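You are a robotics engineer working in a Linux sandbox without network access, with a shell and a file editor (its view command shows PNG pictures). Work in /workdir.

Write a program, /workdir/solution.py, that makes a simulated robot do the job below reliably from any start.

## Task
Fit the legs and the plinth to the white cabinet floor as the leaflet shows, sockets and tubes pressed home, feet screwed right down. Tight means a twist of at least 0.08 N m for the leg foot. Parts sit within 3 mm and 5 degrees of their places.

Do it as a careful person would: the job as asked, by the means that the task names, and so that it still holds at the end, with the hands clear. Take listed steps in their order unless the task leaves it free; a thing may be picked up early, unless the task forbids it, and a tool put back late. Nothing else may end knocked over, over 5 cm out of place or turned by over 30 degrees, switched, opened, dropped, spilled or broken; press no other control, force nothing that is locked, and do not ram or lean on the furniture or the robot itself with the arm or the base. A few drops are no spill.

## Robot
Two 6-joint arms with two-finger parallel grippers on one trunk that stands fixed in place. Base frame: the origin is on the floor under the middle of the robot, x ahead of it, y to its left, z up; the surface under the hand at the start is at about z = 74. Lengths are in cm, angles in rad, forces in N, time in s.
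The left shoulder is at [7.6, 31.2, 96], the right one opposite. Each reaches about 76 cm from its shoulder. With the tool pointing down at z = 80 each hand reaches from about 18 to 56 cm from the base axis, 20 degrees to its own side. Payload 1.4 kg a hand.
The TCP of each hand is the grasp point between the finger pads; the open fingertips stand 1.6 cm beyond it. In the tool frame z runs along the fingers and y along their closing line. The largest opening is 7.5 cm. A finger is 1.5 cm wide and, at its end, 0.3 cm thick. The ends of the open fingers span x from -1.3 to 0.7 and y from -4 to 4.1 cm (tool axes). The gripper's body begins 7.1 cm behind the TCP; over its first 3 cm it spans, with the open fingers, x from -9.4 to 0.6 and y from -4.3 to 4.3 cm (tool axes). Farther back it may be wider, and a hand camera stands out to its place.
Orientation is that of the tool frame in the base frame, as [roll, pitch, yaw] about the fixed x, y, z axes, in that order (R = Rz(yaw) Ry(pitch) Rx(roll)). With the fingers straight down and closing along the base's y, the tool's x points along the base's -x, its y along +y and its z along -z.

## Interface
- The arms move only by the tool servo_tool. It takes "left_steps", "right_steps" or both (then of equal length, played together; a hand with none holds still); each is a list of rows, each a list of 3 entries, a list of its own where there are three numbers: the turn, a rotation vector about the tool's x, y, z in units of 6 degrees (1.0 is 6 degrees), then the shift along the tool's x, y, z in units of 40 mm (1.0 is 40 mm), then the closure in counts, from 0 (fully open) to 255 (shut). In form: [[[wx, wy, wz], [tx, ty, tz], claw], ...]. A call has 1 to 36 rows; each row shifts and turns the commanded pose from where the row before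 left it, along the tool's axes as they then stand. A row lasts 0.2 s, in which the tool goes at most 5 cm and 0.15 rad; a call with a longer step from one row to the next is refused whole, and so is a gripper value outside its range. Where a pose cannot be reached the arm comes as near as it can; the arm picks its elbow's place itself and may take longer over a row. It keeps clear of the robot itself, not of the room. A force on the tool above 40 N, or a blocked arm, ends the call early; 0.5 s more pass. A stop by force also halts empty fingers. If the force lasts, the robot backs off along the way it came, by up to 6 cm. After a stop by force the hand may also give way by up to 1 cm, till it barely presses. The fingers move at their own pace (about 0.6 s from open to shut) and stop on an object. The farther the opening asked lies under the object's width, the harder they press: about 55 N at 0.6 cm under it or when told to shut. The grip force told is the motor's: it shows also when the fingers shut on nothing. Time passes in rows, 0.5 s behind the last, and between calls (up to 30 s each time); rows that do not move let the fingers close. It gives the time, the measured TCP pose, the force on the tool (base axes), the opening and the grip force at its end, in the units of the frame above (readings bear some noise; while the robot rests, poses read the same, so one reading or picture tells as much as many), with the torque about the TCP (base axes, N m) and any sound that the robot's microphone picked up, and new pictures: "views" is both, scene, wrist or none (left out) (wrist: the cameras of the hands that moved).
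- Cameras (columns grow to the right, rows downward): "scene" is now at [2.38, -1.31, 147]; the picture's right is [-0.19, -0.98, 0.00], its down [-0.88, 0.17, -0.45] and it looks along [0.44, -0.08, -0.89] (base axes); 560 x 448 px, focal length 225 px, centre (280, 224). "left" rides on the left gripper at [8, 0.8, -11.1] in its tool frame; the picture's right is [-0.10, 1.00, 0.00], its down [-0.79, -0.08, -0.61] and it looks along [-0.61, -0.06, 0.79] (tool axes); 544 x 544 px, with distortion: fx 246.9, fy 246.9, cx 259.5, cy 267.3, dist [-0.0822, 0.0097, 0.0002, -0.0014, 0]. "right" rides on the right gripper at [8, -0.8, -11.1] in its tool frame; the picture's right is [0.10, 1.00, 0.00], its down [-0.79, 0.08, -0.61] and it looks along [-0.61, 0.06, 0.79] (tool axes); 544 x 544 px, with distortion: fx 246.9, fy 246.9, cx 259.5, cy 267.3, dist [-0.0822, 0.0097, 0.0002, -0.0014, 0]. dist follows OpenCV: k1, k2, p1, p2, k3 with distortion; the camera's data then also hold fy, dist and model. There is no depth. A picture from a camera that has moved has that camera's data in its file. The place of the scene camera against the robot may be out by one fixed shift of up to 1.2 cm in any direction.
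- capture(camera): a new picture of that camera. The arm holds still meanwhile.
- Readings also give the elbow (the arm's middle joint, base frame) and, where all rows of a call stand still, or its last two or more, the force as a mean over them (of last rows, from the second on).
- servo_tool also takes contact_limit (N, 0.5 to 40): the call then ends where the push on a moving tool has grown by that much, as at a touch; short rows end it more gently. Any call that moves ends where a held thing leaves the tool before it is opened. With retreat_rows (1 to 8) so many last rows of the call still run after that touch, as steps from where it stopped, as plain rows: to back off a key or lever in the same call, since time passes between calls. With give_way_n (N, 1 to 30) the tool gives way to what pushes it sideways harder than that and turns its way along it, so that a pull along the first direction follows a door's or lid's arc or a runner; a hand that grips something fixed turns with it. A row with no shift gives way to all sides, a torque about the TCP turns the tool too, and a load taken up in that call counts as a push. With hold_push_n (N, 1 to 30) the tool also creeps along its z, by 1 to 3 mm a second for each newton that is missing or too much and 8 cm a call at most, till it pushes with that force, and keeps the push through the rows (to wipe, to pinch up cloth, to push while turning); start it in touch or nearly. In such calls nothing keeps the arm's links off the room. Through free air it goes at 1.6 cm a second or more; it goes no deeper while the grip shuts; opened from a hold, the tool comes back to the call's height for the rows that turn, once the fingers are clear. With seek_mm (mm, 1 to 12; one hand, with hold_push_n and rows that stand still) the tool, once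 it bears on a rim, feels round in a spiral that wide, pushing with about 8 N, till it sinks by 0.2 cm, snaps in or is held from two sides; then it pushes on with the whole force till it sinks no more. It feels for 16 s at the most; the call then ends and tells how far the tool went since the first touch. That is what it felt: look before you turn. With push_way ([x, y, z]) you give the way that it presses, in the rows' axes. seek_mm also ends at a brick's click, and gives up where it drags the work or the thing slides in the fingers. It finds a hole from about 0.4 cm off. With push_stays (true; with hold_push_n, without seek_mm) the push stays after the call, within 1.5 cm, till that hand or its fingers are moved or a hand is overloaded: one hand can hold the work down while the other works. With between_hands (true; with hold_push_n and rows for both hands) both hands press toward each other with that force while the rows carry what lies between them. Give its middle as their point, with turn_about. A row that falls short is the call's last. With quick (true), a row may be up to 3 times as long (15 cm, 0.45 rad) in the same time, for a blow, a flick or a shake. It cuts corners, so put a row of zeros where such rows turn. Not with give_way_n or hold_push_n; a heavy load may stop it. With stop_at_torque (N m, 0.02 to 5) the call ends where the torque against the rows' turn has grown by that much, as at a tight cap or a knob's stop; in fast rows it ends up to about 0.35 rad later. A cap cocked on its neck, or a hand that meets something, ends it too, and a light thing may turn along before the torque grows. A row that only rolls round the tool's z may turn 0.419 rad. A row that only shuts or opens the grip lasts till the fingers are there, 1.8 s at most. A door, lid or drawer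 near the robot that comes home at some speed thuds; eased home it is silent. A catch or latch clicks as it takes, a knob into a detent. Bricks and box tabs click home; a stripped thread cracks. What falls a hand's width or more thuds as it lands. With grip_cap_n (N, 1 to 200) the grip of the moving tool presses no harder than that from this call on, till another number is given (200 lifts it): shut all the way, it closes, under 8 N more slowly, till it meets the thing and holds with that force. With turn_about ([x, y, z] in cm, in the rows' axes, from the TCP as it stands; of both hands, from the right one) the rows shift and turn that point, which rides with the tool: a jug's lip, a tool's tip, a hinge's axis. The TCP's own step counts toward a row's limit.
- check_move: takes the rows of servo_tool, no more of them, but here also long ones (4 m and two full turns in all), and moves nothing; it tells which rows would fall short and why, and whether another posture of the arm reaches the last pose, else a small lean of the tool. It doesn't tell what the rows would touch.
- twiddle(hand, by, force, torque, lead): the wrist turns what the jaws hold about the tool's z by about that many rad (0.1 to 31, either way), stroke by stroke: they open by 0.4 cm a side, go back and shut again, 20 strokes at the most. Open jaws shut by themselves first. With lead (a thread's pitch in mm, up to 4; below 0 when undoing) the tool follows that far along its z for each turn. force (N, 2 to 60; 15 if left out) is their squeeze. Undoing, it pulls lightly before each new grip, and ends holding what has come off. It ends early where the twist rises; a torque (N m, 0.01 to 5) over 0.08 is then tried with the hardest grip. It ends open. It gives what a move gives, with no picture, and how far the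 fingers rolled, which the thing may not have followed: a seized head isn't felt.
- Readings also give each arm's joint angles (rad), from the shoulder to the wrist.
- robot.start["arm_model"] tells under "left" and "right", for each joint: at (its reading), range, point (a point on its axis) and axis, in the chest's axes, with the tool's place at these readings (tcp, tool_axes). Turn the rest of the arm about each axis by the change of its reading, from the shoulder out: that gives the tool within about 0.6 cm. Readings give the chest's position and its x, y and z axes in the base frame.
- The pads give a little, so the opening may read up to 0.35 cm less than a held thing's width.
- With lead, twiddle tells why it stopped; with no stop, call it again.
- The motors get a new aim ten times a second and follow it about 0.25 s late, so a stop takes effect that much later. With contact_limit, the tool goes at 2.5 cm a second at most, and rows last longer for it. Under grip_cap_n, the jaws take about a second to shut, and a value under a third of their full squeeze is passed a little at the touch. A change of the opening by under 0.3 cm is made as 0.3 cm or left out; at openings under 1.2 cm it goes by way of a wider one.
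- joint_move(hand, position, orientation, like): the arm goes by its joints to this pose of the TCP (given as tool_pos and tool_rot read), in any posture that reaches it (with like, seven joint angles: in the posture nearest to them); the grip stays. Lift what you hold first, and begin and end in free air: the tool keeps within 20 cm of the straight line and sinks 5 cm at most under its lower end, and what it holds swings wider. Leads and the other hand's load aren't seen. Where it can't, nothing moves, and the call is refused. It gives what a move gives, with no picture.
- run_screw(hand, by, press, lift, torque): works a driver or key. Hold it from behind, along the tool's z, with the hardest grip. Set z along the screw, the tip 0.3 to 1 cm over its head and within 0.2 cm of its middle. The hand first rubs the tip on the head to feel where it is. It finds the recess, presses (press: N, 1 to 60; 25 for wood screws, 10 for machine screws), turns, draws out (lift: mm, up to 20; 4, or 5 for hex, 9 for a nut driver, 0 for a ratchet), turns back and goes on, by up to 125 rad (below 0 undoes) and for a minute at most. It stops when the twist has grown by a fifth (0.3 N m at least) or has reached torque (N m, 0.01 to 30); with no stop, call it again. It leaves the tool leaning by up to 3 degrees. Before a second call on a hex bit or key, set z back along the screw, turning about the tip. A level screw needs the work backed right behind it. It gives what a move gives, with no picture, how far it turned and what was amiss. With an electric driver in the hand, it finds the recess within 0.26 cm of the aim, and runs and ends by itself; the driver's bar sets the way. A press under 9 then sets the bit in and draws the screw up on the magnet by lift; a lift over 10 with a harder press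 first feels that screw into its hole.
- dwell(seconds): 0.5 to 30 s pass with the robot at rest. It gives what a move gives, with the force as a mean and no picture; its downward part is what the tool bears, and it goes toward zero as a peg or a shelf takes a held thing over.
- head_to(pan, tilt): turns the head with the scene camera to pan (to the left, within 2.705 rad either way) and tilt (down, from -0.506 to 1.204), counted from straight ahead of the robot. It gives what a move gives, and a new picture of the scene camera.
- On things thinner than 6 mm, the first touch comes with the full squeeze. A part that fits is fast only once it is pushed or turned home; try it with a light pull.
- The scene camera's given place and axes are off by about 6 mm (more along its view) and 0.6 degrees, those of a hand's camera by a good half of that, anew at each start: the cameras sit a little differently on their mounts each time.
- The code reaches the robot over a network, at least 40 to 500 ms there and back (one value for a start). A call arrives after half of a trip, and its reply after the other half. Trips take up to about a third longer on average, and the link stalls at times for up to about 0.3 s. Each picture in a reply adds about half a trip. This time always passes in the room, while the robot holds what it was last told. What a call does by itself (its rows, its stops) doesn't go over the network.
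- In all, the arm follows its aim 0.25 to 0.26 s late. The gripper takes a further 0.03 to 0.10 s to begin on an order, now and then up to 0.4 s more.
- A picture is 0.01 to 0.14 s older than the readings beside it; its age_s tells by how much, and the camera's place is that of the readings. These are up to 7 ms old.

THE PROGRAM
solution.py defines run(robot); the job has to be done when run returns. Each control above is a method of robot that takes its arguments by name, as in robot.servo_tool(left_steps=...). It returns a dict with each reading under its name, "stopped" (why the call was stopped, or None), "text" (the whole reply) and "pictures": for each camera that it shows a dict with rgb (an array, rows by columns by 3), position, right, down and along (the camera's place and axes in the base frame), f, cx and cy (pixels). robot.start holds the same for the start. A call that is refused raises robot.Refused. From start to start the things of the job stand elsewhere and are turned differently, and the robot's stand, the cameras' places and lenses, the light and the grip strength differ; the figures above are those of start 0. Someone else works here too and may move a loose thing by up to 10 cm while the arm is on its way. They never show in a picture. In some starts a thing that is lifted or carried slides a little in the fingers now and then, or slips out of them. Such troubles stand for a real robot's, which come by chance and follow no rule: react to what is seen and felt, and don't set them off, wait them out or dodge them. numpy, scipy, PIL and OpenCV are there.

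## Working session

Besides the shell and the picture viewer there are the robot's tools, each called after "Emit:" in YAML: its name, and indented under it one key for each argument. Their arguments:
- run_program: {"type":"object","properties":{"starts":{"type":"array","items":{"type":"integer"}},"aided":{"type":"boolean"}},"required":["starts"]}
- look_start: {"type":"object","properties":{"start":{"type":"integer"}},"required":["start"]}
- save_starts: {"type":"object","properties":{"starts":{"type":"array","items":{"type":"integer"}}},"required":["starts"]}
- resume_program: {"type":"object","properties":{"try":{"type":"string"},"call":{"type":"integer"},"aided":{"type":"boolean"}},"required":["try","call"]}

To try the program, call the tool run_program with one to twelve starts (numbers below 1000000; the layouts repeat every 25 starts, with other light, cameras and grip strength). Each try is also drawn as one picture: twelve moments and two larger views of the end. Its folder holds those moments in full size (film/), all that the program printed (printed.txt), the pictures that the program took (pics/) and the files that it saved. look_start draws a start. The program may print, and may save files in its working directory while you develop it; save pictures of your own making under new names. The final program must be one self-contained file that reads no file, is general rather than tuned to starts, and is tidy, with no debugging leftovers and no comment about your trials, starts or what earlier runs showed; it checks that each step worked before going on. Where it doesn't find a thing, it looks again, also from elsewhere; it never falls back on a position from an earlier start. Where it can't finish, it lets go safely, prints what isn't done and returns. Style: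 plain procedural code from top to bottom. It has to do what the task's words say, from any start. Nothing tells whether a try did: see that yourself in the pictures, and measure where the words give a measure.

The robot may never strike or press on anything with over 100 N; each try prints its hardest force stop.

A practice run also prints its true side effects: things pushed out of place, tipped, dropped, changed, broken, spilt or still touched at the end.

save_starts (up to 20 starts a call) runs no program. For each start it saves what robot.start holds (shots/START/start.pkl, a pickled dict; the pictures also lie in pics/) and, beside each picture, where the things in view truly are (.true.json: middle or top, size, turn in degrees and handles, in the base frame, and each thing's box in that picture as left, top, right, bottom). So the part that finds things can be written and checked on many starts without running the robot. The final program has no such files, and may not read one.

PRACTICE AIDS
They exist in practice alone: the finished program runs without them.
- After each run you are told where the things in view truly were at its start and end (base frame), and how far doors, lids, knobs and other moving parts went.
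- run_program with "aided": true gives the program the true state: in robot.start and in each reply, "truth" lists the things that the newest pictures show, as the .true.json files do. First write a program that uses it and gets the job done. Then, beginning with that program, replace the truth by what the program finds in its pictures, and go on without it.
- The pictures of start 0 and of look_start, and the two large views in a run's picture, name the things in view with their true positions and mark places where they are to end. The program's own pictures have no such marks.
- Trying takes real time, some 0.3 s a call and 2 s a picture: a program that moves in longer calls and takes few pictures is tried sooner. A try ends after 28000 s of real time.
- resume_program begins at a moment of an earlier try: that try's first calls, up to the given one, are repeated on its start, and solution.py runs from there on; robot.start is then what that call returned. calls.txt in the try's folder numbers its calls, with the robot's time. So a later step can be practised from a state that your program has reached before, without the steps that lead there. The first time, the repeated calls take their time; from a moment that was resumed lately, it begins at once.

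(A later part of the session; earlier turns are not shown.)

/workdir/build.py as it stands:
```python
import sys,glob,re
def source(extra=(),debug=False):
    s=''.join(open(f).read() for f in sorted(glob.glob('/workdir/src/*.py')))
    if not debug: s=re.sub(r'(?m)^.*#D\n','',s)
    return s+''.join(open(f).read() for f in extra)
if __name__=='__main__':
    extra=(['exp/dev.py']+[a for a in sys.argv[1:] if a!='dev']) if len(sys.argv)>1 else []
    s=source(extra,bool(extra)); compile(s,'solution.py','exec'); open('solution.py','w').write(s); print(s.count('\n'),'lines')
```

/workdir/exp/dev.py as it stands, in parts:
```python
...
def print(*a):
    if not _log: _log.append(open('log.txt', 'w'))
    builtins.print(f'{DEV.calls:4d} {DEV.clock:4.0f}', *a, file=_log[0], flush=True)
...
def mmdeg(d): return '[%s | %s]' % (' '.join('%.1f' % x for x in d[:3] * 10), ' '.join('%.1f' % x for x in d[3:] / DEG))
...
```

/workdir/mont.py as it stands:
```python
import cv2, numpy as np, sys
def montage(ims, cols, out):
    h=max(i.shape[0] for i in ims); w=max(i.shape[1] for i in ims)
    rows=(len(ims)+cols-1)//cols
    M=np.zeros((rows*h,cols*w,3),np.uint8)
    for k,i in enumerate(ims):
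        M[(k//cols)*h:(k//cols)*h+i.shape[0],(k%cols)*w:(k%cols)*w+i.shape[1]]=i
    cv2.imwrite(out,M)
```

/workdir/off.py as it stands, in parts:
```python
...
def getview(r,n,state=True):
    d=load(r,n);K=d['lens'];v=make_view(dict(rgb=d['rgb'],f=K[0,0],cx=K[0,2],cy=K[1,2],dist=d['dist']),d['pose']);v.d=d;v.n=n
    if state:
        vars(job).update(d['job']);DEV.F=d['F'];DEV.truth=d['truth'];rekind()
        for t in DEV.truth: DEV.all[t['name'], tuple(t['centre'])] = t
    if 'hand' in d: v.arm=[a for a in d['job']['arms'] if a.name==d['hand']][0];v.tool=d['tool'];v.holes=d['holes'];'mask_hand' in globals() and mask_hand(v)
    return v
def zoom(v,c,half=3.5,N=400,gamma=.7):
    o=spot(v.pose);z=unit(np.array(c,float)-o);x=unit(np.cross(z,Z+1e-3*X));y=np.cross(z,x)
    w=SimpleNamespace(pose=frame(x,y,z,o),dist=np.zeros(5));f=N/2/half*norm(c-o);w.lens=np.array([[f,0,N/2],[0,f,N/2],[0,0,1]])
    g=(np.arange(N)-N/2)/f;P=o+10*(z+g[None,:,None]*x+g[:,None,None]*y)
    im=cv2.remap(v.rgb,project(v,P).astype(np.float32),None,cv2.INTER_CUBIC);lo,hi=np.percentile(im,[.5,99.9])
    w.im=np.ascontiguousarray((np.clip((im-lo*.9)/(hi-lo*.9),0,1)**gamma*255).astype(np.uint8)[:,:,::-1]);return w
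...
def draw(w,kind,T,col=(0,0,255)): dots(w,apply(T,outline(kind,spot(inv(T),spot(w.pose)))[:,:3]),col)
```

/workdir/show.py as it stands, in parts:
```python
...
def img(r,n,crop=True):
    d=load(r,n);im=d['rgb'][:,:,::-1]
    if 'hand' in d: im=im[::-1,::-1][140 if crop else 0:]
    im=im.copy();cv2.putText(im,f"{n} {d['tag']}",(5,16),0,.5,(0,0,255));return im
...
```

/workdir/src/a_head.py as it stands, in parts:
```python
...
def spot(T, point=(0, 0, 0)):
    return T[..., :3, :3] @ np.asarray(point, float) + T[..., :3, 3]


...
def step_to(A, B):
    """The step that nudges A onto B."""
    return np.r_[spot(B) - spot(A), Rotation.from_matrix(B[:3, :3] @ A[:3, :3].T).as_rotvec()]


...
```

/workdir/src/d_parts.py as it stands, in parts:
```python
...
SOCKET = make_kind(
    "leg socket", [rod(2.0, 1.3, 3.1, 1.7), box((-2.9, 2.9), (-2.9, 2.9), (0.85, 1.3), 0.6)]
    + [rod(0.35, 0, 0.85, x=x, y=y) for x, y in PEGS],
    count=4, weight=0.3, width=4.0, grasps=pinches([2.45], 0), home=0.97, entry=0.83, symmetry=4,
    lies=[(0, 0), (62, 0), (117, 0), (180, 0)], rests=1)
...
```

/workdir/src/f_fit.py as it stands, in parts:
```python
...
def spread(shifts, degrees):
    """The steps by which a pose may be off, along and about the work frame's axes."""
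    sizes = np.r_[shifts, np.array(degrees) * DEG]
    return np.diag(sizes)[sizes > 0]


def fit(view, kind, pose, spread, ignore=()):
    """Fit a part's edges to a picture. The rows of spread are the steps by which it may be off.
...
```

```bash
cd /workdir && grep -vE "land \[|N \[" runs/019_start19/log.txt | cut -c1-190 | head -80
```

```text
  25  100   closer [[7, 43, 2], [27, 42, 2], [27, 42, 2], [25, -24, 2], [7, 43, 2], [27, 42, 2], [12, 23, 2], [7, 47, 2]]
  34  168 SURVEY v21 [4, 4, 2, 4, 1] mouth [ 0.97 -0.    2.73 -0.  ] [('blo', -8.0, -29.0), ('lea', 27.0, 5.0), ('rac', 0.0, -42.0)] [-21.46 -64.93]
  34  168 take leg socket [-14.  25.   2.] right slant 20 moves 1 cost 8
  36  186   close v22 0.49 46 cover 0.92 holes 0 [0.1 -2.5 -0.1 | 0.0 0.0 1.9] <0.1 -1.5 -0.6 y-122 t0/0>
  38  190   shut 4.0 [-2.9 -1.9 -3.6 | -0.3 0.2 -0.2]
  40  197   in hand v23 holes 5 still 0.34 30 [1.5 -0.4 -0.3 | 0.0 0.0 2.0] <-0.5 0.1 0.8 y180 t1/1> slid 0.48 [5.3 0.2 -2.6 | 0.0 -2.6 0.9] <2.6 0.7 -1.5 y180 t1/2>
  40  197   hover slant 19 v23 q [ 0.08  1.07 -0.66  0.87  0.    0.01]
  44  206     seen v24 holes 3 0.48 [-0.8 0.6 -0.3 | -0.0 0.4 0.3] felt [0.4 0.4 0.1 | 0.0 0.2 -0.2] <2.3 -0.3 -0.8 y179 t2/0>
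  67  253     seen v25 holes 3 0.36 [-1.8 -1.2 -0.8 | -0.3 -0.1 -0.1] felt [-0.3 -2.3 -3.3 | -0.4 -0.1 -0.2] <-0.9 -2.1 -0.3 y178 t1/0>
  90  302   FITTED leg socket 0 v26 0.49 44 [0.8 0.1 -1.5 | 0.0 0.0 -0.2] <-0.0 0.0 0.2 y180 t0/0>
  90  302 take leg socket [-1. 23.  2.] right slant 40 moves 1 cost 10
  91  306   close v27 0.07 43 cover -0.97 holes 0 [2.1 0.2 -0.0 | 0.0 0.0 2.1] <-52.9 28.2 -0.5 y67 t0/0>
  91  306 SETBACK the leg socket is not where it was
 103  359   closer [[6, 47, 2], [12, 23, 2], [23, 39, 2]]
 106  387 SURVEY v39 [3, 4, 2, 4, 1] mouth [2.42 0.58 2.99 2.26] [('blo', -8.0, -29.0), ('lea', 27.0, 5.0), ('rac', 0.0, -42.0)] [-21.46 -64.93]
 106  387 take leg socket [-1. 35.  2.] left slant 40 moves 1 cost 10
 107  393   close v40 0.52 42 cover 0.78 holes 0 [2.3 -2.7 -0.1 | 0.0 0.0 0.1] <1.3 -2.7 -0.6 y69 t0/0>
 109  397   shut 4.0 [-1.3 -0.2 1.0 | -0.2 0.4 0.0]
 111  404   in hand v41 holes 0 still 0.56 31 [3.3 -1.0 0.1 | 0.0 -0.0 0.4] <4.0 2.4 0.1 y0 t0/0> slid 0.64 [5.4 -0.9 -0.4 | 0.2 -1.1 0.6] <5.7 2.4 -0.4 y0 t0/1>
 111  404   hover slant 40 v41 q [-0.65  1.21 -0.87  0.59  0.39 -0.53]
 114  410     seen v42 holes 0 0.55 [0.1 -1.0 0.4 | -0.1 -0.0 -0.1] felt [0.0 -1.0 0.5 | -0.1 -0.0 -0.1] <4.1 -1.0 -0.1 y0 t1/0>
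 136  458     seen v43 holes 0 0.55 [-1.2 -1.8 -0.0 | -0.3 -0.2 -1.5] felt [-0.8 -1.9 -0.7 | -0.3 -0.2 -0.2] <3.7 -1.7 0.5 y-1 t0/0>
 155  498     seen v44 holes 0 0.52 [-3.3 0.4 0.1 | -0.1 0.2 -0.2] felt [-3.1 0.5 -0.2 | -0.1 0.2 -0.1] <2.7 -1.6 -0.4 y0 t0/0>
 163  516   FITTED leg socket 1 v45 0.53 39 [0.4 -0.3 0.3 | 0.0 0.0 -0.1] <1.0 0.0 1.2 y0 t0/0>
 163  516 take leg socket [ 5. 20.  2.] right slant 40 moves 1 cost 11
 165  531   close v46 0.39 44 cover 0.83 holes 0 [-0.4 -1.9 -0.1 | 0.0 0.0 -1.0] <0.6 -1.9 -0.6 y67 t0/0>
 167  535   shut 4.0 [-0.3 1.5 -3.5 | 0.1 -0.4 -0.1]
 169  542   in hand v47 holes 3 still 0.54 33 [2.7 -1.2 -1.6 | 0.0 0.0 1.5] <0.1 0.3 0.7 y1 t1/1> slid 0.59 [4.0 -1.8 -2.2 | 0.0 0.0 1.6] <1.4 -0.3 0.1 y1 t1/1>
 169  542   hover slant 40 v47 q [ 0.26  0.45  0.56  0.08 -0.44  0.58]
 174  552     seen v48 holes 0 0.58 [0.2 0.0 0.3 | 0.1 0.2 0.5] felt [-0.5 0.5 0.7 | 0.1 0.2 0.1] <2.2 -2.0 0.8 y0 t0/0>
 192  585   FITTED leg socket 2 v49 0.38 41 [0.1 -0.0 -0.2 | 0.0 0.0 -0.4] <1.0 -1.0 0.2 y0 t1/0>
 192  585 take leg socket [-12.  44.   2.] left slant 0 moves 1 cost 6
 194  594   close v50 0.60 54 cover 0.97 holes 0 [4.2 3.2 0.0 | 0.0 0.0 -0.2] <4.2 1.2 -0.5 y-156 t0/0>
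 196  598   shut 3.97 [0.6 -2.0 1.9 | -0.3 -0.4 0.0]
 198  603   in hand v51 holes 0 still 0.49 37 [0.4 -0.6 0.2 | -0.0 -0.0 -0.1] <2.8 0.9 0.6 y179 t0/0> slid 0.65 [0.6 0.5 0.6 | 2.7 -0.5 0.1] <2.9 1.2 1.0 y179 t0/3>
 198  603   hover slant 0 v51 q [-0.64  1.12 -0.79  1.2  -0.01 -1.69]
 201  609     seen v52 holes 0 0.57 [-1.0 0.4 0.3 | -0.1 0.2 0.3] felt [-1.2 0.1 1.1 | -0.1 0.2 0.1] <2.1 0.4 -0.2 y180 t1/0>
 210  626   FITTED leg socket 3 v53 0.63 54 [0.3 1.1 1.8 | 0.0 0.0 0.3] <1.0 0.0 0.2 y180 t1/0>
 210  626 take leg tube [ 7. 31.  4.] left slant 30 moves 2 cost 10
 211  634   close v54 0.54 32 cover 0.76 holes 0 [-0.1 -3.7 -0.1 | 0.0 0.0 0.0] <-1.1 -3.7 -0.1 y-90 t0/0>
 213  638   shut 3.1 [0.9 0.5 2.0 | -0.1 -0.5 0.0]
 215  645   in hand v55 holes 0 still 0.74 19 [-0.2 -0.5 0.8 | -0.0 0.0 0.0] <1.5 1.1 2.4 y-98 t1/0> slid 0.76 [-0.3 -0.2 0.8 | 1.2 0.3 0.1] <1.6 0.5 2.5 y-98 t1/1>
 218  652 take leg tube [-8.  0.  6.] right slant 20 moves 1 cost 5
 220  666   close v56 0.62 30 cover 0.96 holes 0 [1.0 -1.9 -0.1 | 0.0 0.0 0.0] <-0.0 -0.9 -0.1 y-98 t0/0>
 222  671   shut 3.07 [-0.4 0.1 0.5 | -0.0 0.1 0.1]
 224  675   in hand v57 holes 0 still 0.64 20 [0.0 0.2 -0.5 | 0.0 0.0 0.0] <1.4 0.9 -0.5 y-98 t0/0> slid 0.68 [0.2 0.4 -0.9 | 0.4 0.3 0.1] <1.9 0.8 -0.9 y-98 t0/1>
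 224  675   hover slant 20 v57 q [ 0.08  1.09 -0.93  1.1   0.02  0.01]
 229  686     down [1.5 0.6 14.6 | 0.0 -0.3 0.1] <0.3 -0.4 -1.4 y-98 t0/0>
 236  696   FITTED leg tube 0 v58 0.67 25 [0.2 0.7 -0.4 | 0.0 0.0 0.0] <1.0 0.0 1.0 y-98 t0/0>
 236  696 take leg tube [ 7. 43.  2.] left slant 30 moves 1 cost 10
 238  707   close v59 0.14 21 cover -0.98 holes 0 [8.9 1.2 -0.0 | 0.0 0.0 -8.4] <45.0 6.8 -0.1 y-169 t90/90>
 238  707 SETBACK the leg tube is not where it was
 250  759   closer [[3, 46, 2], [12, 23, 2], [23, 39, 2]]
 254  787 SURVEY v72 [0, 3, 2, 4, 1] mouth [3.18 0.67 3.59] [('blo', -8.0, -29.0), ('lea', 27.0, 5.0), ('rac', 0.0, -42.0)] [-21.46 -64.93]
 254  787 take leg tube [ 4. 42.  2.] left slant 30 moves 1 cost 9
 255  795   close v73 0.65 26 cover 0.95 holes 0 [3.6 2.2 0.0 | 0.0 0.0 0.8] <4.0 2.1 -0.0 y-169 t90/90>
 257  799   shut 3.1 [1.6 -0.5 1.4 | -0.0 -0.6 -0.3]
 260  810   in hand v74 holes 0 still 0.72 16 [-1.2 0.8 -0.2 | 0.0 0.0 -0.0] <-0.2 1.1 -2.0 y-7 t1/0> slid 0.72 [-0.3 -1.9 -0.3 | -8.6 -2.5 2.3] <-1.2 4.6 -2.6 y-7 t1/9>
 260  810   hover slant 60 v74 q [-0.41  1.   -0.46  0.15 -0.75  0.56]
 262  814     down [2.7 -2.1 15.6 | -0.6 -0.7 -0.3] <0.2 0.4 -1.4 y-7 t1/1>
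 268  827     down [2.8 0.2 15.6 | 0.0 0.0 0.0] <-0.1 0.2 -1.4 y-7 t0/0>
 272  835     down [-1.6 0.6 10.4 | -0.0 -0.2 -0.0] <-0.8 -0.4 -0.6 y-7 t1/0>
 285  857 SETBACK the left arm was stopped: stopped in row 4 (left hand): the arm was blocked (hand on something outside); the commanded pose is now the measured one
```

```bash
cd /workdir && cat off.py show.py zv.py && cat src/g_find.py
```

```text
import build,pickle,json,time,sys,glob
from show import load,rundir,img,montage
import builtins
exec(build.source(['exp/dev.py'],True));print=builtins.print
job.bench=[];np.set_printoptions(precision=2,suppress=True,linewidth=200)
def getview(r,n,state=True):
    d=load(r,n);K=d['lens'];v=make_view(dict(rgb=d['rgb'],f=K[0,0],cx=K[0,2],cy=K[1,2],dist=d['dist']),d['pose']);v.d=d;v.n=n
    if state:
        vars(job).update(d['job']);DEV.F=d['F'];DEV.truth=d['truth'];rekind()
        for t in DEV.truth: DEV.all[t['name'], tuple(t['centre'])] = t
    if 'hand' in d: v.arm=[a for a in d['job']['arms'] if a.name==d['hand']][0];v.tool=d['tool'];v.holes=d['holes'];'mask_hand' in globals() and mask_hand(v)
    return v
def zoom(v,c,half=3.5,N=400,gamma=.7):
    o=spot(v.pose);z=unit(np.array(c,float)-o);x=unit(np.cross(z,Z+1e-3*X));y=np.cross(z,x)
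    w=SimpleNamespace(pose=frame(x,y,z,o),dist=np.zeros(5));f=N/2/half*norm(c-o);w.lens=np.array([[f,0,N/2],[0,f,N/2],[0,0,1]])
    g=(np.arange(N)-N/2)/f;P=o+10*(z+g[None,:,None]*x+g[:,None,None]*y)
    im=cv2.remap(v.rgb,project(v,P).astype(np.float32),None,cv2.INTER_CUBIC);lo,hi=np.percentile(im,[.5,99.9])
    w.im=np.ascontiguousarray((np.clip((im-lo*.9)/(hi-lo*.9),0,1)**gamma*255).astype(np.uint8)[:,:,::-1]);return w
def dots(w,P,col=(0,0,255)):
    for u in project(w,np.array(P,float).reshape(-1,3)): cv2.circle(w.im,tuple((np.clip(u,-1e4,1e4)*16).astype(int).tolist()),12,col,-1,cv2.LINE_AA,4)
def ortho(v,z,x0,x1,y0,y1,ppc,grid=5):
    xs=np.arange(x1,x0,-1/ppc);ys=np.arange(y1,y0,-1/ppc)
    im=sample(v.rgb,project(v,plane_grid(xs,ys,z)));im=np.ascontiguousarray(((im/255).clip(0,1)**.75*255).astype(np.uint8)[:,:,::-1])
    for x in np.arange(np.ceil(x0/grid)*grid,x1,grid):
        cv2.putText(im,'%g'%x,(0,int((x1-x)*ppc)+4),0,.35,(255,0,0))
        for y in np.arange(np.ceil(y0/grid)*grid,y1,grid): cv2.circle(im,(int(round((y1-y)*ppc)),int(round((x1-x)*ppc))),1,(0,0,255),-1)
    for y in np.arange(np.ceil(y0/grid)*grid,y1,grid): cv2.putText(im,'%g'%y,(int((y1-y)*ppc)-10,10),0,.35,(255,0,0))
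    return im

def draw(w,kind,T,col=(0,0,255)): dots(w,apply(T,outline(kind,spot(inv(T),spot(w.pose)))[:,:3]),col)
import pickle,sys,cv2,glob,numpy as np
from mont import montage
import types
if 'rec' not in sys.modules:
    sys.modules['rec']=types.ModuleType('rec');sys.modules['rec'].Record=type('Record',(types.SimpleNamespace,),{})
def rundir(r): return sorted(glob.glob(f'/workdir/runs/{r}*'))[-1]
def load(r,n): return pickle.load(open(f'{rundir(r)}/v{n:03d}.pkl','rb'))
def img(r,n,crop=True):
    d=load(r,n);im=d['rgb'][:,:,::-1]
    if 'hand' in d: im=im[::-1,::-1][140 if crop else 0:]
    im=im.copy();cv2.putText(im,f"{n} {d['tag']}",(5,16),0,.5,(0,0,255));return im
if __name__=='__main__':
    montage([img(sys.argv[1],int(n)) for n in sys.argv[2:]],3,'v/a.png')
from off import *
# zv.py RUN half n n n : zoom on the TCP
ims=[]
for n in sys.argv[3:]:
    v=getview(sys.argv[1],int(n));w=zoom(v,spot(v.tool,[0,0,2]),float(sys.argv[2]),400,.7)
    cv2.putText(w.im,f"{n} c{v.d['call']} {v.d['tag']}",(5,16),0,.5,(0,0,255));ims.append(w.im)
montage(ims,4 if len(ims)>6 or len(ims)==4 else min(3,len(ims)),'v/a.png')
# ---------------------------------------------------------------- finding things
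# Pictures are laid out on one map at the height of the cabinet floor. A thing is where its
# silhouettes from all these points of view cover its colour best.

CELL = 0.2
MAP = plane_grid(np.arange(-40, 48, CELL), np.arange(-80, 80, CELL), FLOOR_TOP).astype(np.float32)


def cells(view, points):
    """Column and row of the map in which points appear."""
    eye = spot(view.pose)
    flat = eye + (points - eye) * (eye[2] - FLOOR_TOP) / np.maximum(eye[2] - points[..., 2:], 1.0)
    return ((flat - MAP[0, 0])[..., 1::-1] / CELL).astype(np.float32)


def silhouette(view, shape, pose, corner=(0, 0), size=MAP.shape[1::-1]):
    mask = np.zeros(size[::-1], np.uint8)
    for prism in shape:
        outer = cv2.convexHull(cells(view, apply(pose, rims(prism))).reshape(-1, 2))
        cv2.fillConvexPoly(mask, np.int32((outer - corner) * 16), 1, shift=4)
        if prism[7]:
            area, gap = cv2.intersectConvexConvex(*cells(view, apply(pose, rims(prism, bore=True))))
            if area > 1:
                cv2.fillConvexPoly(mask, np.int32((gap - corner) * 16), 0, shift=4)
    return mask


def widened(mask, by):
    cross = np.ones((2 * int(abs(by) / CELL) + 1,) * 2, np.uint8)
    return (cv2.dilate if by > 0 else cv2.erode)(mask.astype(np.uint8), cross) > 0


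def chart(view):
    """Lay a picture out on the map: how light, warm and red each cell is, and its weight.

    Grey is what lies between the picture's darkest shades and the cabinet floor's white.
    """
    pixels = project(view, MAP)
    colours = sample(view.smooth, pixels)
    light = colours.mean(2) + 1
    steep = unit(spot(view.pose) - MAP)[..., 2]
    view.weight = np.float32((sample(view.free, pixels) > 0.99) * np.clip(1.6 * steep - 0.6, 0, 1))
    view.board = silhouette(view, FLOOR.shape, np.eye(4))
    board = widened(view.board, -2) & (view.weight > 0.2)
    camera = view.arm.name if view.arm else "scene"
    if board.sum() * CELL ** 2 > 60:
        job.whites[camera] = np.percentile(colours[board], 70, axis=0)
    white = job.whites.get(camera, np.full(3, 180.0))
    shades = view.smooth[::4, ::4].reshape(-1, 3)
    black = np.median(shades[shades.sum(1).argsort()[len(shades) // 20:len(shades) // 7]], 0)
    grey = black + np.multiply.outer(light - black.mean(), (white - black) / (white - black).mean())
    tint = np.float32((colours - grey) / light[..., None])
    view.light = np.float32(light / white.mean())
    view.warm, view.red = tint[..., 0] - tint[..., 2], tint[..., 0] - tint[..., 1]
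    return view


def agreed(views, signs):
    """The mean, over the views that see a cell, of their signs for and against."""
    return sum(signs) / (sum(view.weight * (sign != 0) for view, sign in zip(views, signs)) + 0.2)


def edge_maps(view, row, column, half=80):
    """How surely an edge runs through each cell near one, for each of eight directions."""
    fine = (np.arange(-2 * half, 2 * half) - 0.5) * CELL / 2
    colours = sample(view.smooth, project(view, MAP[row, column] + plane_grid(fine, fine, 0)))
    pixel = norm(MAP[row, column] - spot(view.pose)) / view.lens[0, 0] / (CELL / 2)
    colours = cv2.GaussianBlur(colours, (0, 0), 0.8)
    maps = np.zeros((8, len(MAP) + 2 * half, len(MAP[0]) + 2 * half), np.float32)
    down, right = np.gradient(colours, axis=(0, 1))
    across = np.arctan2(2 * np.sum(down * right, 2), np.sum(right ** 2 - down ** 2, 2)) / 2
    change = (right * np.cos(across)[..., None] + down * np.sin(across)[..., None]) * max(pixel, 1)
    size, strength = norm(change, axis=2), contrast(change, colours)
    grid, step = np.indices(size.shape)[::-1].transpose(1, 2, 0), np.dstack([np.cos(across), np.sin(across)])
    strength *= (size >= sample(size, grid + step)) & (size >= sample(size, grid - step))
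    for k in range(8):
        aligned = cv2.dilate(np.float32(strength * np.sin(across - k * np.pi / 8) ** 10), np.ones((3, 3)))
        maps[k, row:row + 2 * half, column:column + 2 * half] = cv2.resize(
            cv2.GaussianBlur(aligned, (0, 0), 1.0), None, fx=0.5, fy=0.5, interpolation=cv2.INTER_AREA)
    return maps[:, half:-half, half:-half]


def best_match(views, signs, kind, poses, reach, edges=()):
    """Shift each pose by up to reach; give the one whose silhouettes and edges fit best."""
    best, steps = Record(merit=-np.inf), int(reach / CELL)
    limits, window = (steps, np.array(MAP.shape[1::-1]) - steps - 1), (2 * steps + 1,) * 2
    for pose in poses:
        filled, traced = np.zeros((2, *window), np.float32)
        area = 0
        for view, sign in zip(views, signs):
            extent = cells(view, apply(pose, kind.edges[::3, :3]))
            low, high = np.clip([extent.min(0) - 2, extent.max(0) + 3], *limits).astype(int)
            patch = sign[low[1] - steps:high[1] + steps, low[0] - steps:high[0] + steps]
            if (high > low).all() and patch.any():
                mask = silhouette(view, kind.shape, pose, low, high - low) * np.float32(CELL ** 2)
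                filled += cv2.matchTemplate(patch, mask, cv2.TM_CCORR)
                area += np.sum(mask * abs(patch[steps:-steps, steps:-steps]))
        for view, (maps, weight) in zip(views, edges):
            lines = outline(kind, spot(inv(pose), spot(view.pose)))
            at = cells(view, apply(pose, lines[:, :3]))
            way = cells(view, apply(pose, lines[:, :3] + kind.gap * lines[:, 3:])) - at
            column, row = np.clip(np.rint(at), *limits).astype(int).T
            lengths = np.minimum(norm(way, axis=1) * CELL, kind.gap) * weight[row, column]
            ways = np.rint(np.arctan2(way[:, 1], way[:, 0]) * 8 / np.pi).astype(int) % 8
            found = sliding_window_view(maps, window, (1, 2))[ways, row - steps, column - steps]
            traced += np.tensordot(lengths, found, 1) - 0.25 * lengths.sum()
        _, merit, _, (column, row) = cv2.minMaxLoc(filled + 4 * traced)
        if merit > best.merit:
            best = Record(kind=kind, merit=merit, edges=4 * traced[row, column], area=area,
                          pose=shift(np.array([row - steps, column - steps, 0]) * CELL) @ pose)
    return best


def spun(kind, pose, degrees):
    """A pose turned about the upright through the thing's middle."""
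    centre = shift(spot(pose, kind.middle))
    return centre @ turn(Z, np.asarray(degrees) * DEG) @ inv(centre) @ pose


def find_large(views, kind, colour, yaws):
    """The pose of a large upright thing whose colour stands out, or None."""
    signs = [np.clip(colour(view), -1, 1) * view.weight * job.table_top for view in views]
    count, _, stats, middles = cv2.connectedComponentsWithStats(np.uint8(widened(agreed(views, signs) > 0.3, -0.4)))
    if count < 2:
        return None
    column, row = middles[1 + stats[1:, 4].argmax()].astype(int)
    useful = np.argsort([-np.maximum(sign, 0).sum() for sign in signs])[:5]
    views, signs = [views[k] for k in useful], [signs[k] for k in useful]
    pose = shift((MAP[row, column] - kind.middle) * [1, 1, 0])
    for turns, reach in [(yaws, 12), (range(-12, 13, 4), 5), (range(-3, 4), 1)]:
        best = best_match(views, signs, kind, spun(kind, pose, turns), reach)
        pose = best.pose
    return pose if best.merit > 0.3 * best.area else None


def find_table(view):
    """The table ends at the first long straight edge before and beside the cabinet floor."""
    eye = spot(view.pose)
    looks = cv2.GaussianBlur(np.dstack([np.log(view.light), 2 * view.warm]), (0, 0), 2)
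    xs, ys = MAP[:, 0, 0], MAP[0, :, 1]
    across, along = looks[:, abs(ys) < 56], looks[abs(xs - 14) < 34].swapaxes(0, 1)
    ends = []
    for axis, side, line, strip in [(0, -1, xs, across), (1, -1, ys, along), (1, 1, ys, along)]:
        line = side * (eye[axis] + (line - eye[axis]) * eye[2] / (eye[2] - FLOOR_TOP))
        change = np.percentile(norm(np.gradient(strip, axis=0), axis=2), 30 - 15 * axis, axis=1)
        change *= line > FLOOR_HALF[axis] + 3
        ends.append(side * line[change >= 0.5 * change.max()].min())
    return make_kind("table", [box((ends[0], xs[-1]), ends[1:], (-3, 0))], gap=4)


def find_bench(views):
    """Find the table and what stays on it; the first view is the scene camera's."""
    table = find_table(views[0])
    job.bench = [make_thing(kind, np.eye(4)) for kind in (table, FLOOR, STOPS)] + [make_thing(TRUNK, job.base)]
    job.table_top = distance(table.shape, MAP * [1, 1, 0]) <= 0
    behind = np.float32(MAP[..., 0] > FLOOR_HALF[0] + 2)
    for kind, colour, yaws in [
            (BLOCK, lambda view: (view.red - 0.33 * view.warm - 0.045) / 0.02, range(0, 90, 15)),
            (LEAFLET, lambda view: np.minimum(0.13 - view.warm, view.light - 0.5) / 0.07 * behind, (-15, 0, 15))]:
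        pose = find_large(views, kind, colour, yaws)
        if pose is not None:
            job.bench.append(make_thing(kind, pose))


def find_plinth(views):
    """The green board is found by its colour, and its front by the dark slots."""
    pose = find_large(views, PLINTH, lambda view: (-0.04 - view.red) / 0.04, range(0, 180, 15))
    if pose is None:
        return None
    slots = np.array([[-0.7, y + dy, z] for y in (-10.5, 10.5) for dy in (-1, 0, 1) for z in (3.7, 4.5)])
    poses, darkness = [pose, pose @ shift(1.6 * X) @ turn(Z, np.pi)], [0, 0]
    for view in views:
        side = int(spot(inv(pose), spot(view.pose))[0] > 0.8)
        facing = -unit(spot(inv(poses[side]), spot(view.pose)))[0]
        darkness[side] += facing * darker(view, apply(poses[side], slots), apply(poses[side], slots + [0.7, 0, 3.5]))
    return poses[np.argmax(darkness)]


def part_signs(view, ignore=()):
    """For each cell: above zero where a small part shows, below where none does."""
    board = widened(view.board, 0.5)
    around = [cv2.morphologyEx(view.light * mask, cv2.MORPH_CLOSE, np.ones((45, 45))) for mask in (board, ~board)]
    dark = np.log(np.where(board, *around) / view.light)
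    sign = np.clip((0.075 + 0.2 * dark - view.warm) / 0.07, -1, 1)
    sign[board] = np.minimum(sign, np.clip((dark - 0.2) / 0.12, -1, 1))[board]
    known = np.zeros(sign.shape, bool)
    for thing in job.bench[3:] + job.things:
        mask = silhouette(view, thing.kind.shape, thing.pose)
        if thing.kind is BLOCK:
            sign[(mask > 0) & (sign < 0)] *= 0.3
        elif thing not in ignore:
            known |= widened(mask, 0.3 + 0.02 * thing.kind.size)
    view.unexplained = np.sqrt(view.weight) * ~known
    beyond = silhouette(view, job.bench[0].kind.shape, np.eye(4)) == 0
    return np.float32(np.where(known | beyond, np.minimum(sign, 0), sign) * view.weight)


def levels_near(place):
    """The heights at which a part near this place may rest."""
    levels = set()
    for point in place * [1, 1, 0] + 0.5 * Z + 1.5 * np.array([X, -X, Y, -Y]):
        under = [item.kind for item in job.bench if item.kind in (FLOOR, BLOCK)
                 and (abs(spot(inv(item.pose), point)) < abs(item.kind.edges[:, :3]).max(0)).all()]
        levels |= {0} if not under else {FLOOR_TOP} if under[0] is FLOOR else {3.0, 0.8}
    return levels


def mouth_sign(view, pose):
    """Above zero if a tube's mouth is at the end where this pose has it: the closed end is evenly lit."""
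    eye = spot(inv(pose), spot(view.pose))
    end = TUBE.height * Z * (eye[2] > TUBE.middle[2])
    facing = unit(eye - end)[2] * (not 0 < eye[2] < TUBE.height)
    pixel = norm(eye - end) / view.lens[0, 0] / max(abs(facing), 0.01)
    grid = plane_grid(*[np.linspace(-1.4, 1.4, 29)] * 2, 0)
    face, radii = apply(pose, end + grid), norm(grid, axis=2)
    inner, rim = radii < 1.25 - 2 * pixel, abs(radii - 1.33) < 0.05
    if pixel > 0.25 or not in_sight(view, face[inner] + 0.5 * np.sign(facing) * pose[:3, 2]).all():
        return 0.0
    light = np.log(1 + sample(cv2.GaussianBlur(view.rgb.mean(2), (0, 0), 1.0), project(view, face)))
    low, high = np.percentile(light[inner], [8, 92])
    uneven = max(high, np.percentile(light[rim], 25) - 0.08) - low
    view.uneven = (uneven, facing, 100 * pixel)  #D
    return np.sign(facing) * np.clip((uneven - 0.07 - 0.25 * pixel) / 0.06, -1, 2) * min(0.12 / pixel, 1.2) ** 2


def judge_mouth(thing, views):
    """Weigh which end of a tube is open; turn its pose end for end, and tell so, if need be."""
    for view in views:
        pose, share, _ = fit(view, TUBE, thing.pose, spread([0.15, 0.15, 0], [0, 0, 2]), [thing])
        thing.mouth += mouth_sign(view, pose) * (share > 0.45)
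        if share > 0.45 and hasattr(view, 'uneven'): mouth_note(view, pose)  #D
    wrong = thing.mouth < 0
    if wrong:
        thing.pose, thing.mouth = thing.pose @ END_FOR_END, -thing.mouth
    return wrong


def guess_part(views, signs, row, column):
    """The small parts that may explain a spot on the map, the likeliest first."""
    place = MAP[row, column]
    worth = [abs(sign[row - 20:row + 20, column - 20:column + 20]).sum() / norm(spot(view.pose) - place)
             for view, sign in zip(views, signs)]
    useful = np.argsort(worth)[::-1][:4]
    views, signs = [views[k] for k in useful], [np.minimum(signs[k], 0.4 * signs[k]) for k in useful]
    edges = [(edge_maps(view, row, column), view.unexplained) for view in views]
    guesses = []
    for usual in (True, False):
        for level, kind in product(levels_near(place), SMALL_PARTS):
            for lie in kind.lies[:kind.rests] if usual else kind.lies[kind.rests:]:
                if level != 0.8 or (kind is FOOT and lie == (0, 0)):
                    guess = best_match(views, signs, kind, shift([*place[:2], level]) @ resting(kind, lie, 24), 3.6, edges)
                    guess = best_match(views, signs, kind, spun(kind, guess.pose, range(-12, 13, 4)), 0.6, edges)
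                    depth = -gaps_to(job.bench + job.things, apply(guess.pose, kind.edges[None, :, :3]), 0).min()
                    guess.merit -= 8 * (not usual) + 30 * max(depth - 0.4, 0)
                    guesses.append(guess)
        guesses.sort(key=lambda guess: -guess.merit)
        if guesses[0].edges > 12 * len(views) and guesses[0].merit > 1.4 * guesses[1].merit:
            break
    return guesses


def find_parts(views, region, strict=False):
    """Add the small parts that these views show in a region of the map; give the doubtful places."""
    signs = [part_signs(view) for view in views]
    untried = np.float32(widened(job.table_top, 1) & region)
    doubtful = []
    for _ in range(30):
        likely = cv2.GaussianBlur(np.maximum(agreed(views, signs), 0), (0, 0), 1.2 / CELL) * untried
        _, peak, _, (column, row) = cv2.minMaxLoc(likely)
        if peak < 0.2:
            break
        cv2.circle(untried, (column, row), int(3.5 / CELL), 0, -1)
        best, *others = guess_part(views, signs, row, column)
        rival = next((other.merit for other in others if not best.kind is other.kind is TUBE), 0)
        lead = min(best.merit, best.edges + 8) - 0.5 * best.area
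        missing = best.kind.count > sum(thing.kind is best.kind for thing in job.things)
        found = (lead > 25 and best.merit > rival + 15) or (lead > 9 and missing and not strict)
        guess_note(found, peak, best, others, strict)  #D
        if found:
            job.things.append(make_thing(best.kind, best.pose))
            for view, sign in zip(views, signs):
                mask = widened(silhouette(view, best.kind.shape, best.pose), 0.5)
                sign[mask & (sign > 0)], view.unexplained[mask] = -0.01, 0
        elif lead > 0:
            doubtful.append(spot(best.pose, best.kind.middle))
        if all(kind.count == sum(thing.kind is kind for thing in job.things) for kind in SMALL_PARTS):
            return []
    return doubtful
```

```bash
cd /workdir && cat > t.py <<'E'
from show import *
montage([img('019_start2',37,0),img('019_start19',41,0),img('019_start19',42,0),img('019_start10',30,0),img('019_start10',34,0),img('019_start10',37,0)],3,'v/a.png')
E
python3 t.py
```

```text
(no output)
```

View /workdir/v/a.png

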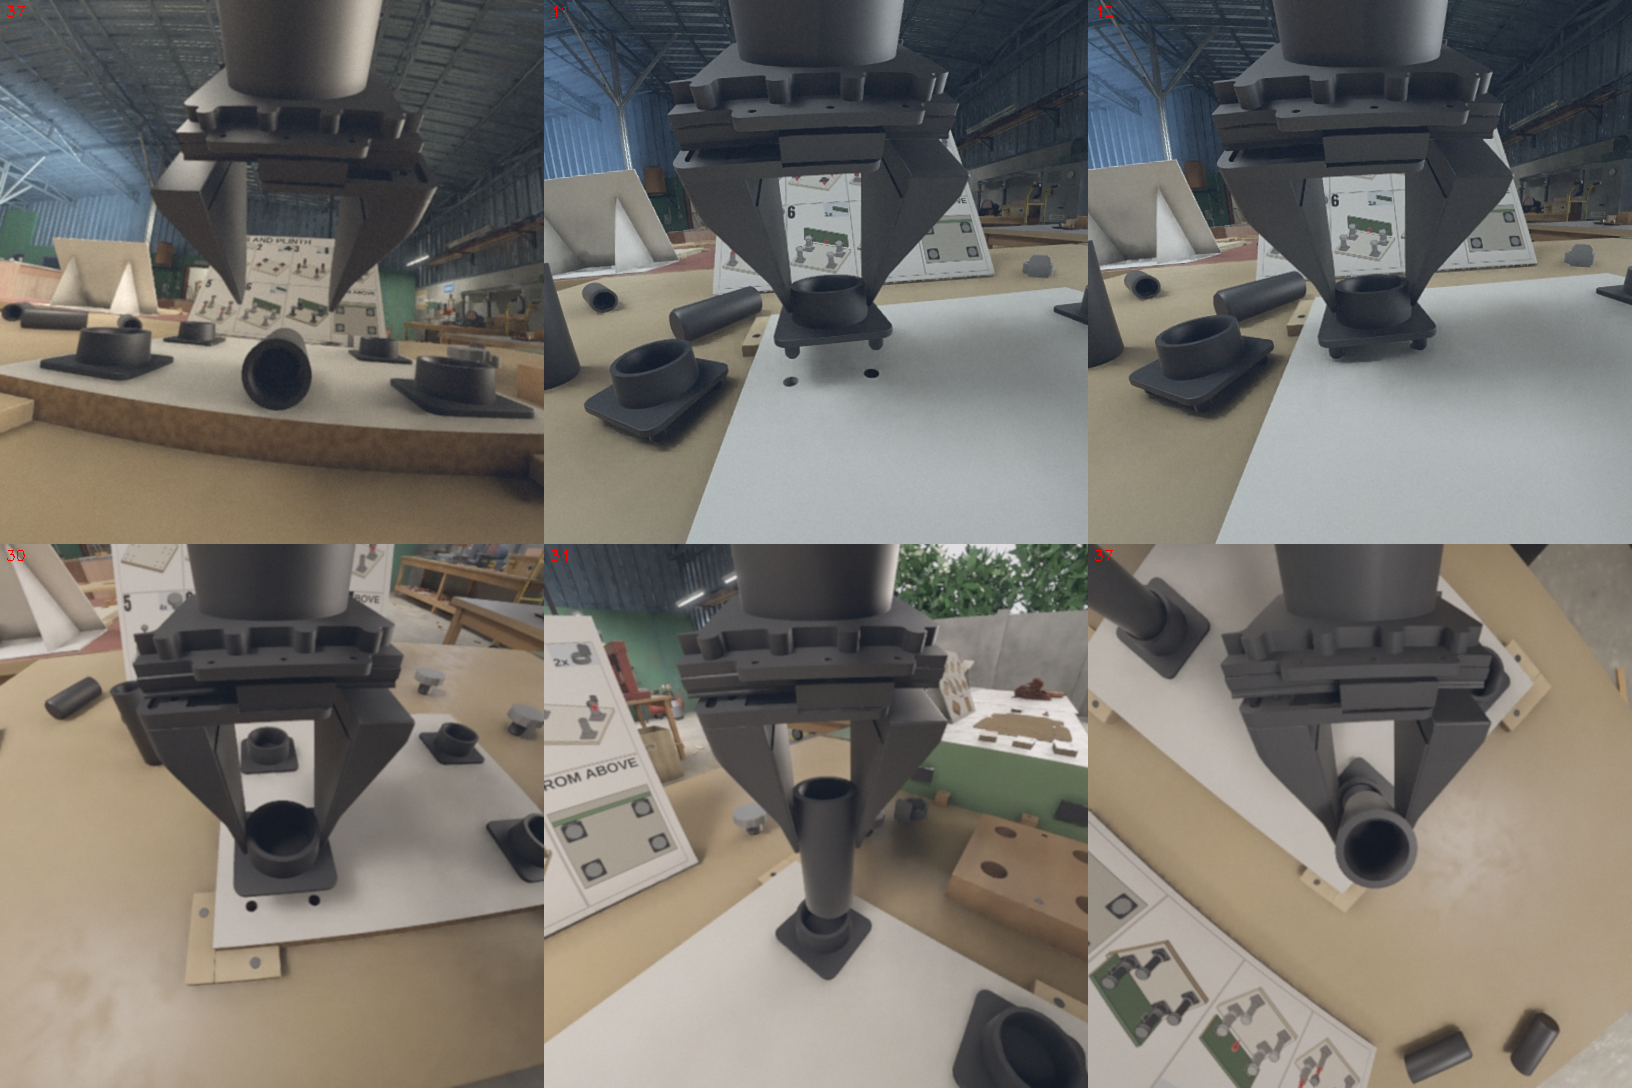

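```bash
cd /workdir && cat > t.py <<'E'
from off import *
ims=[]
for r,n in [('019_start10',30),('019_start10',18),('019_start19',41)]:
    v=getview(r,n);arm=v.arm;pose=v.tool@arm.grip
    p,s,l=fit(v,SOCKET,pose,spread([.2,.2,.2],[0,0,3]))
    w=zoom(v,spot(p,SOCKET.middle),4,520,.45);ims.append(w.im.copy());draw(w,SOCKET,p);ims.append(w.im);print(s,mmdeg(step_to(pose,p)))
montage(ims[::2]+ims[1::2],3,'v/a.png')
E
python3 t.py
```

```text
0.5252559566760945 [1.6 0.1 0.3 | -0.0 -0.0 -0.6]
0.5564554244892517 [-0.2 -1.1 0.3 | 0.0 -0.0 -0.4]
0.5852879864452012 [3.9 -1.1 -0.2 | -0.0 -0.0 0.1]
```

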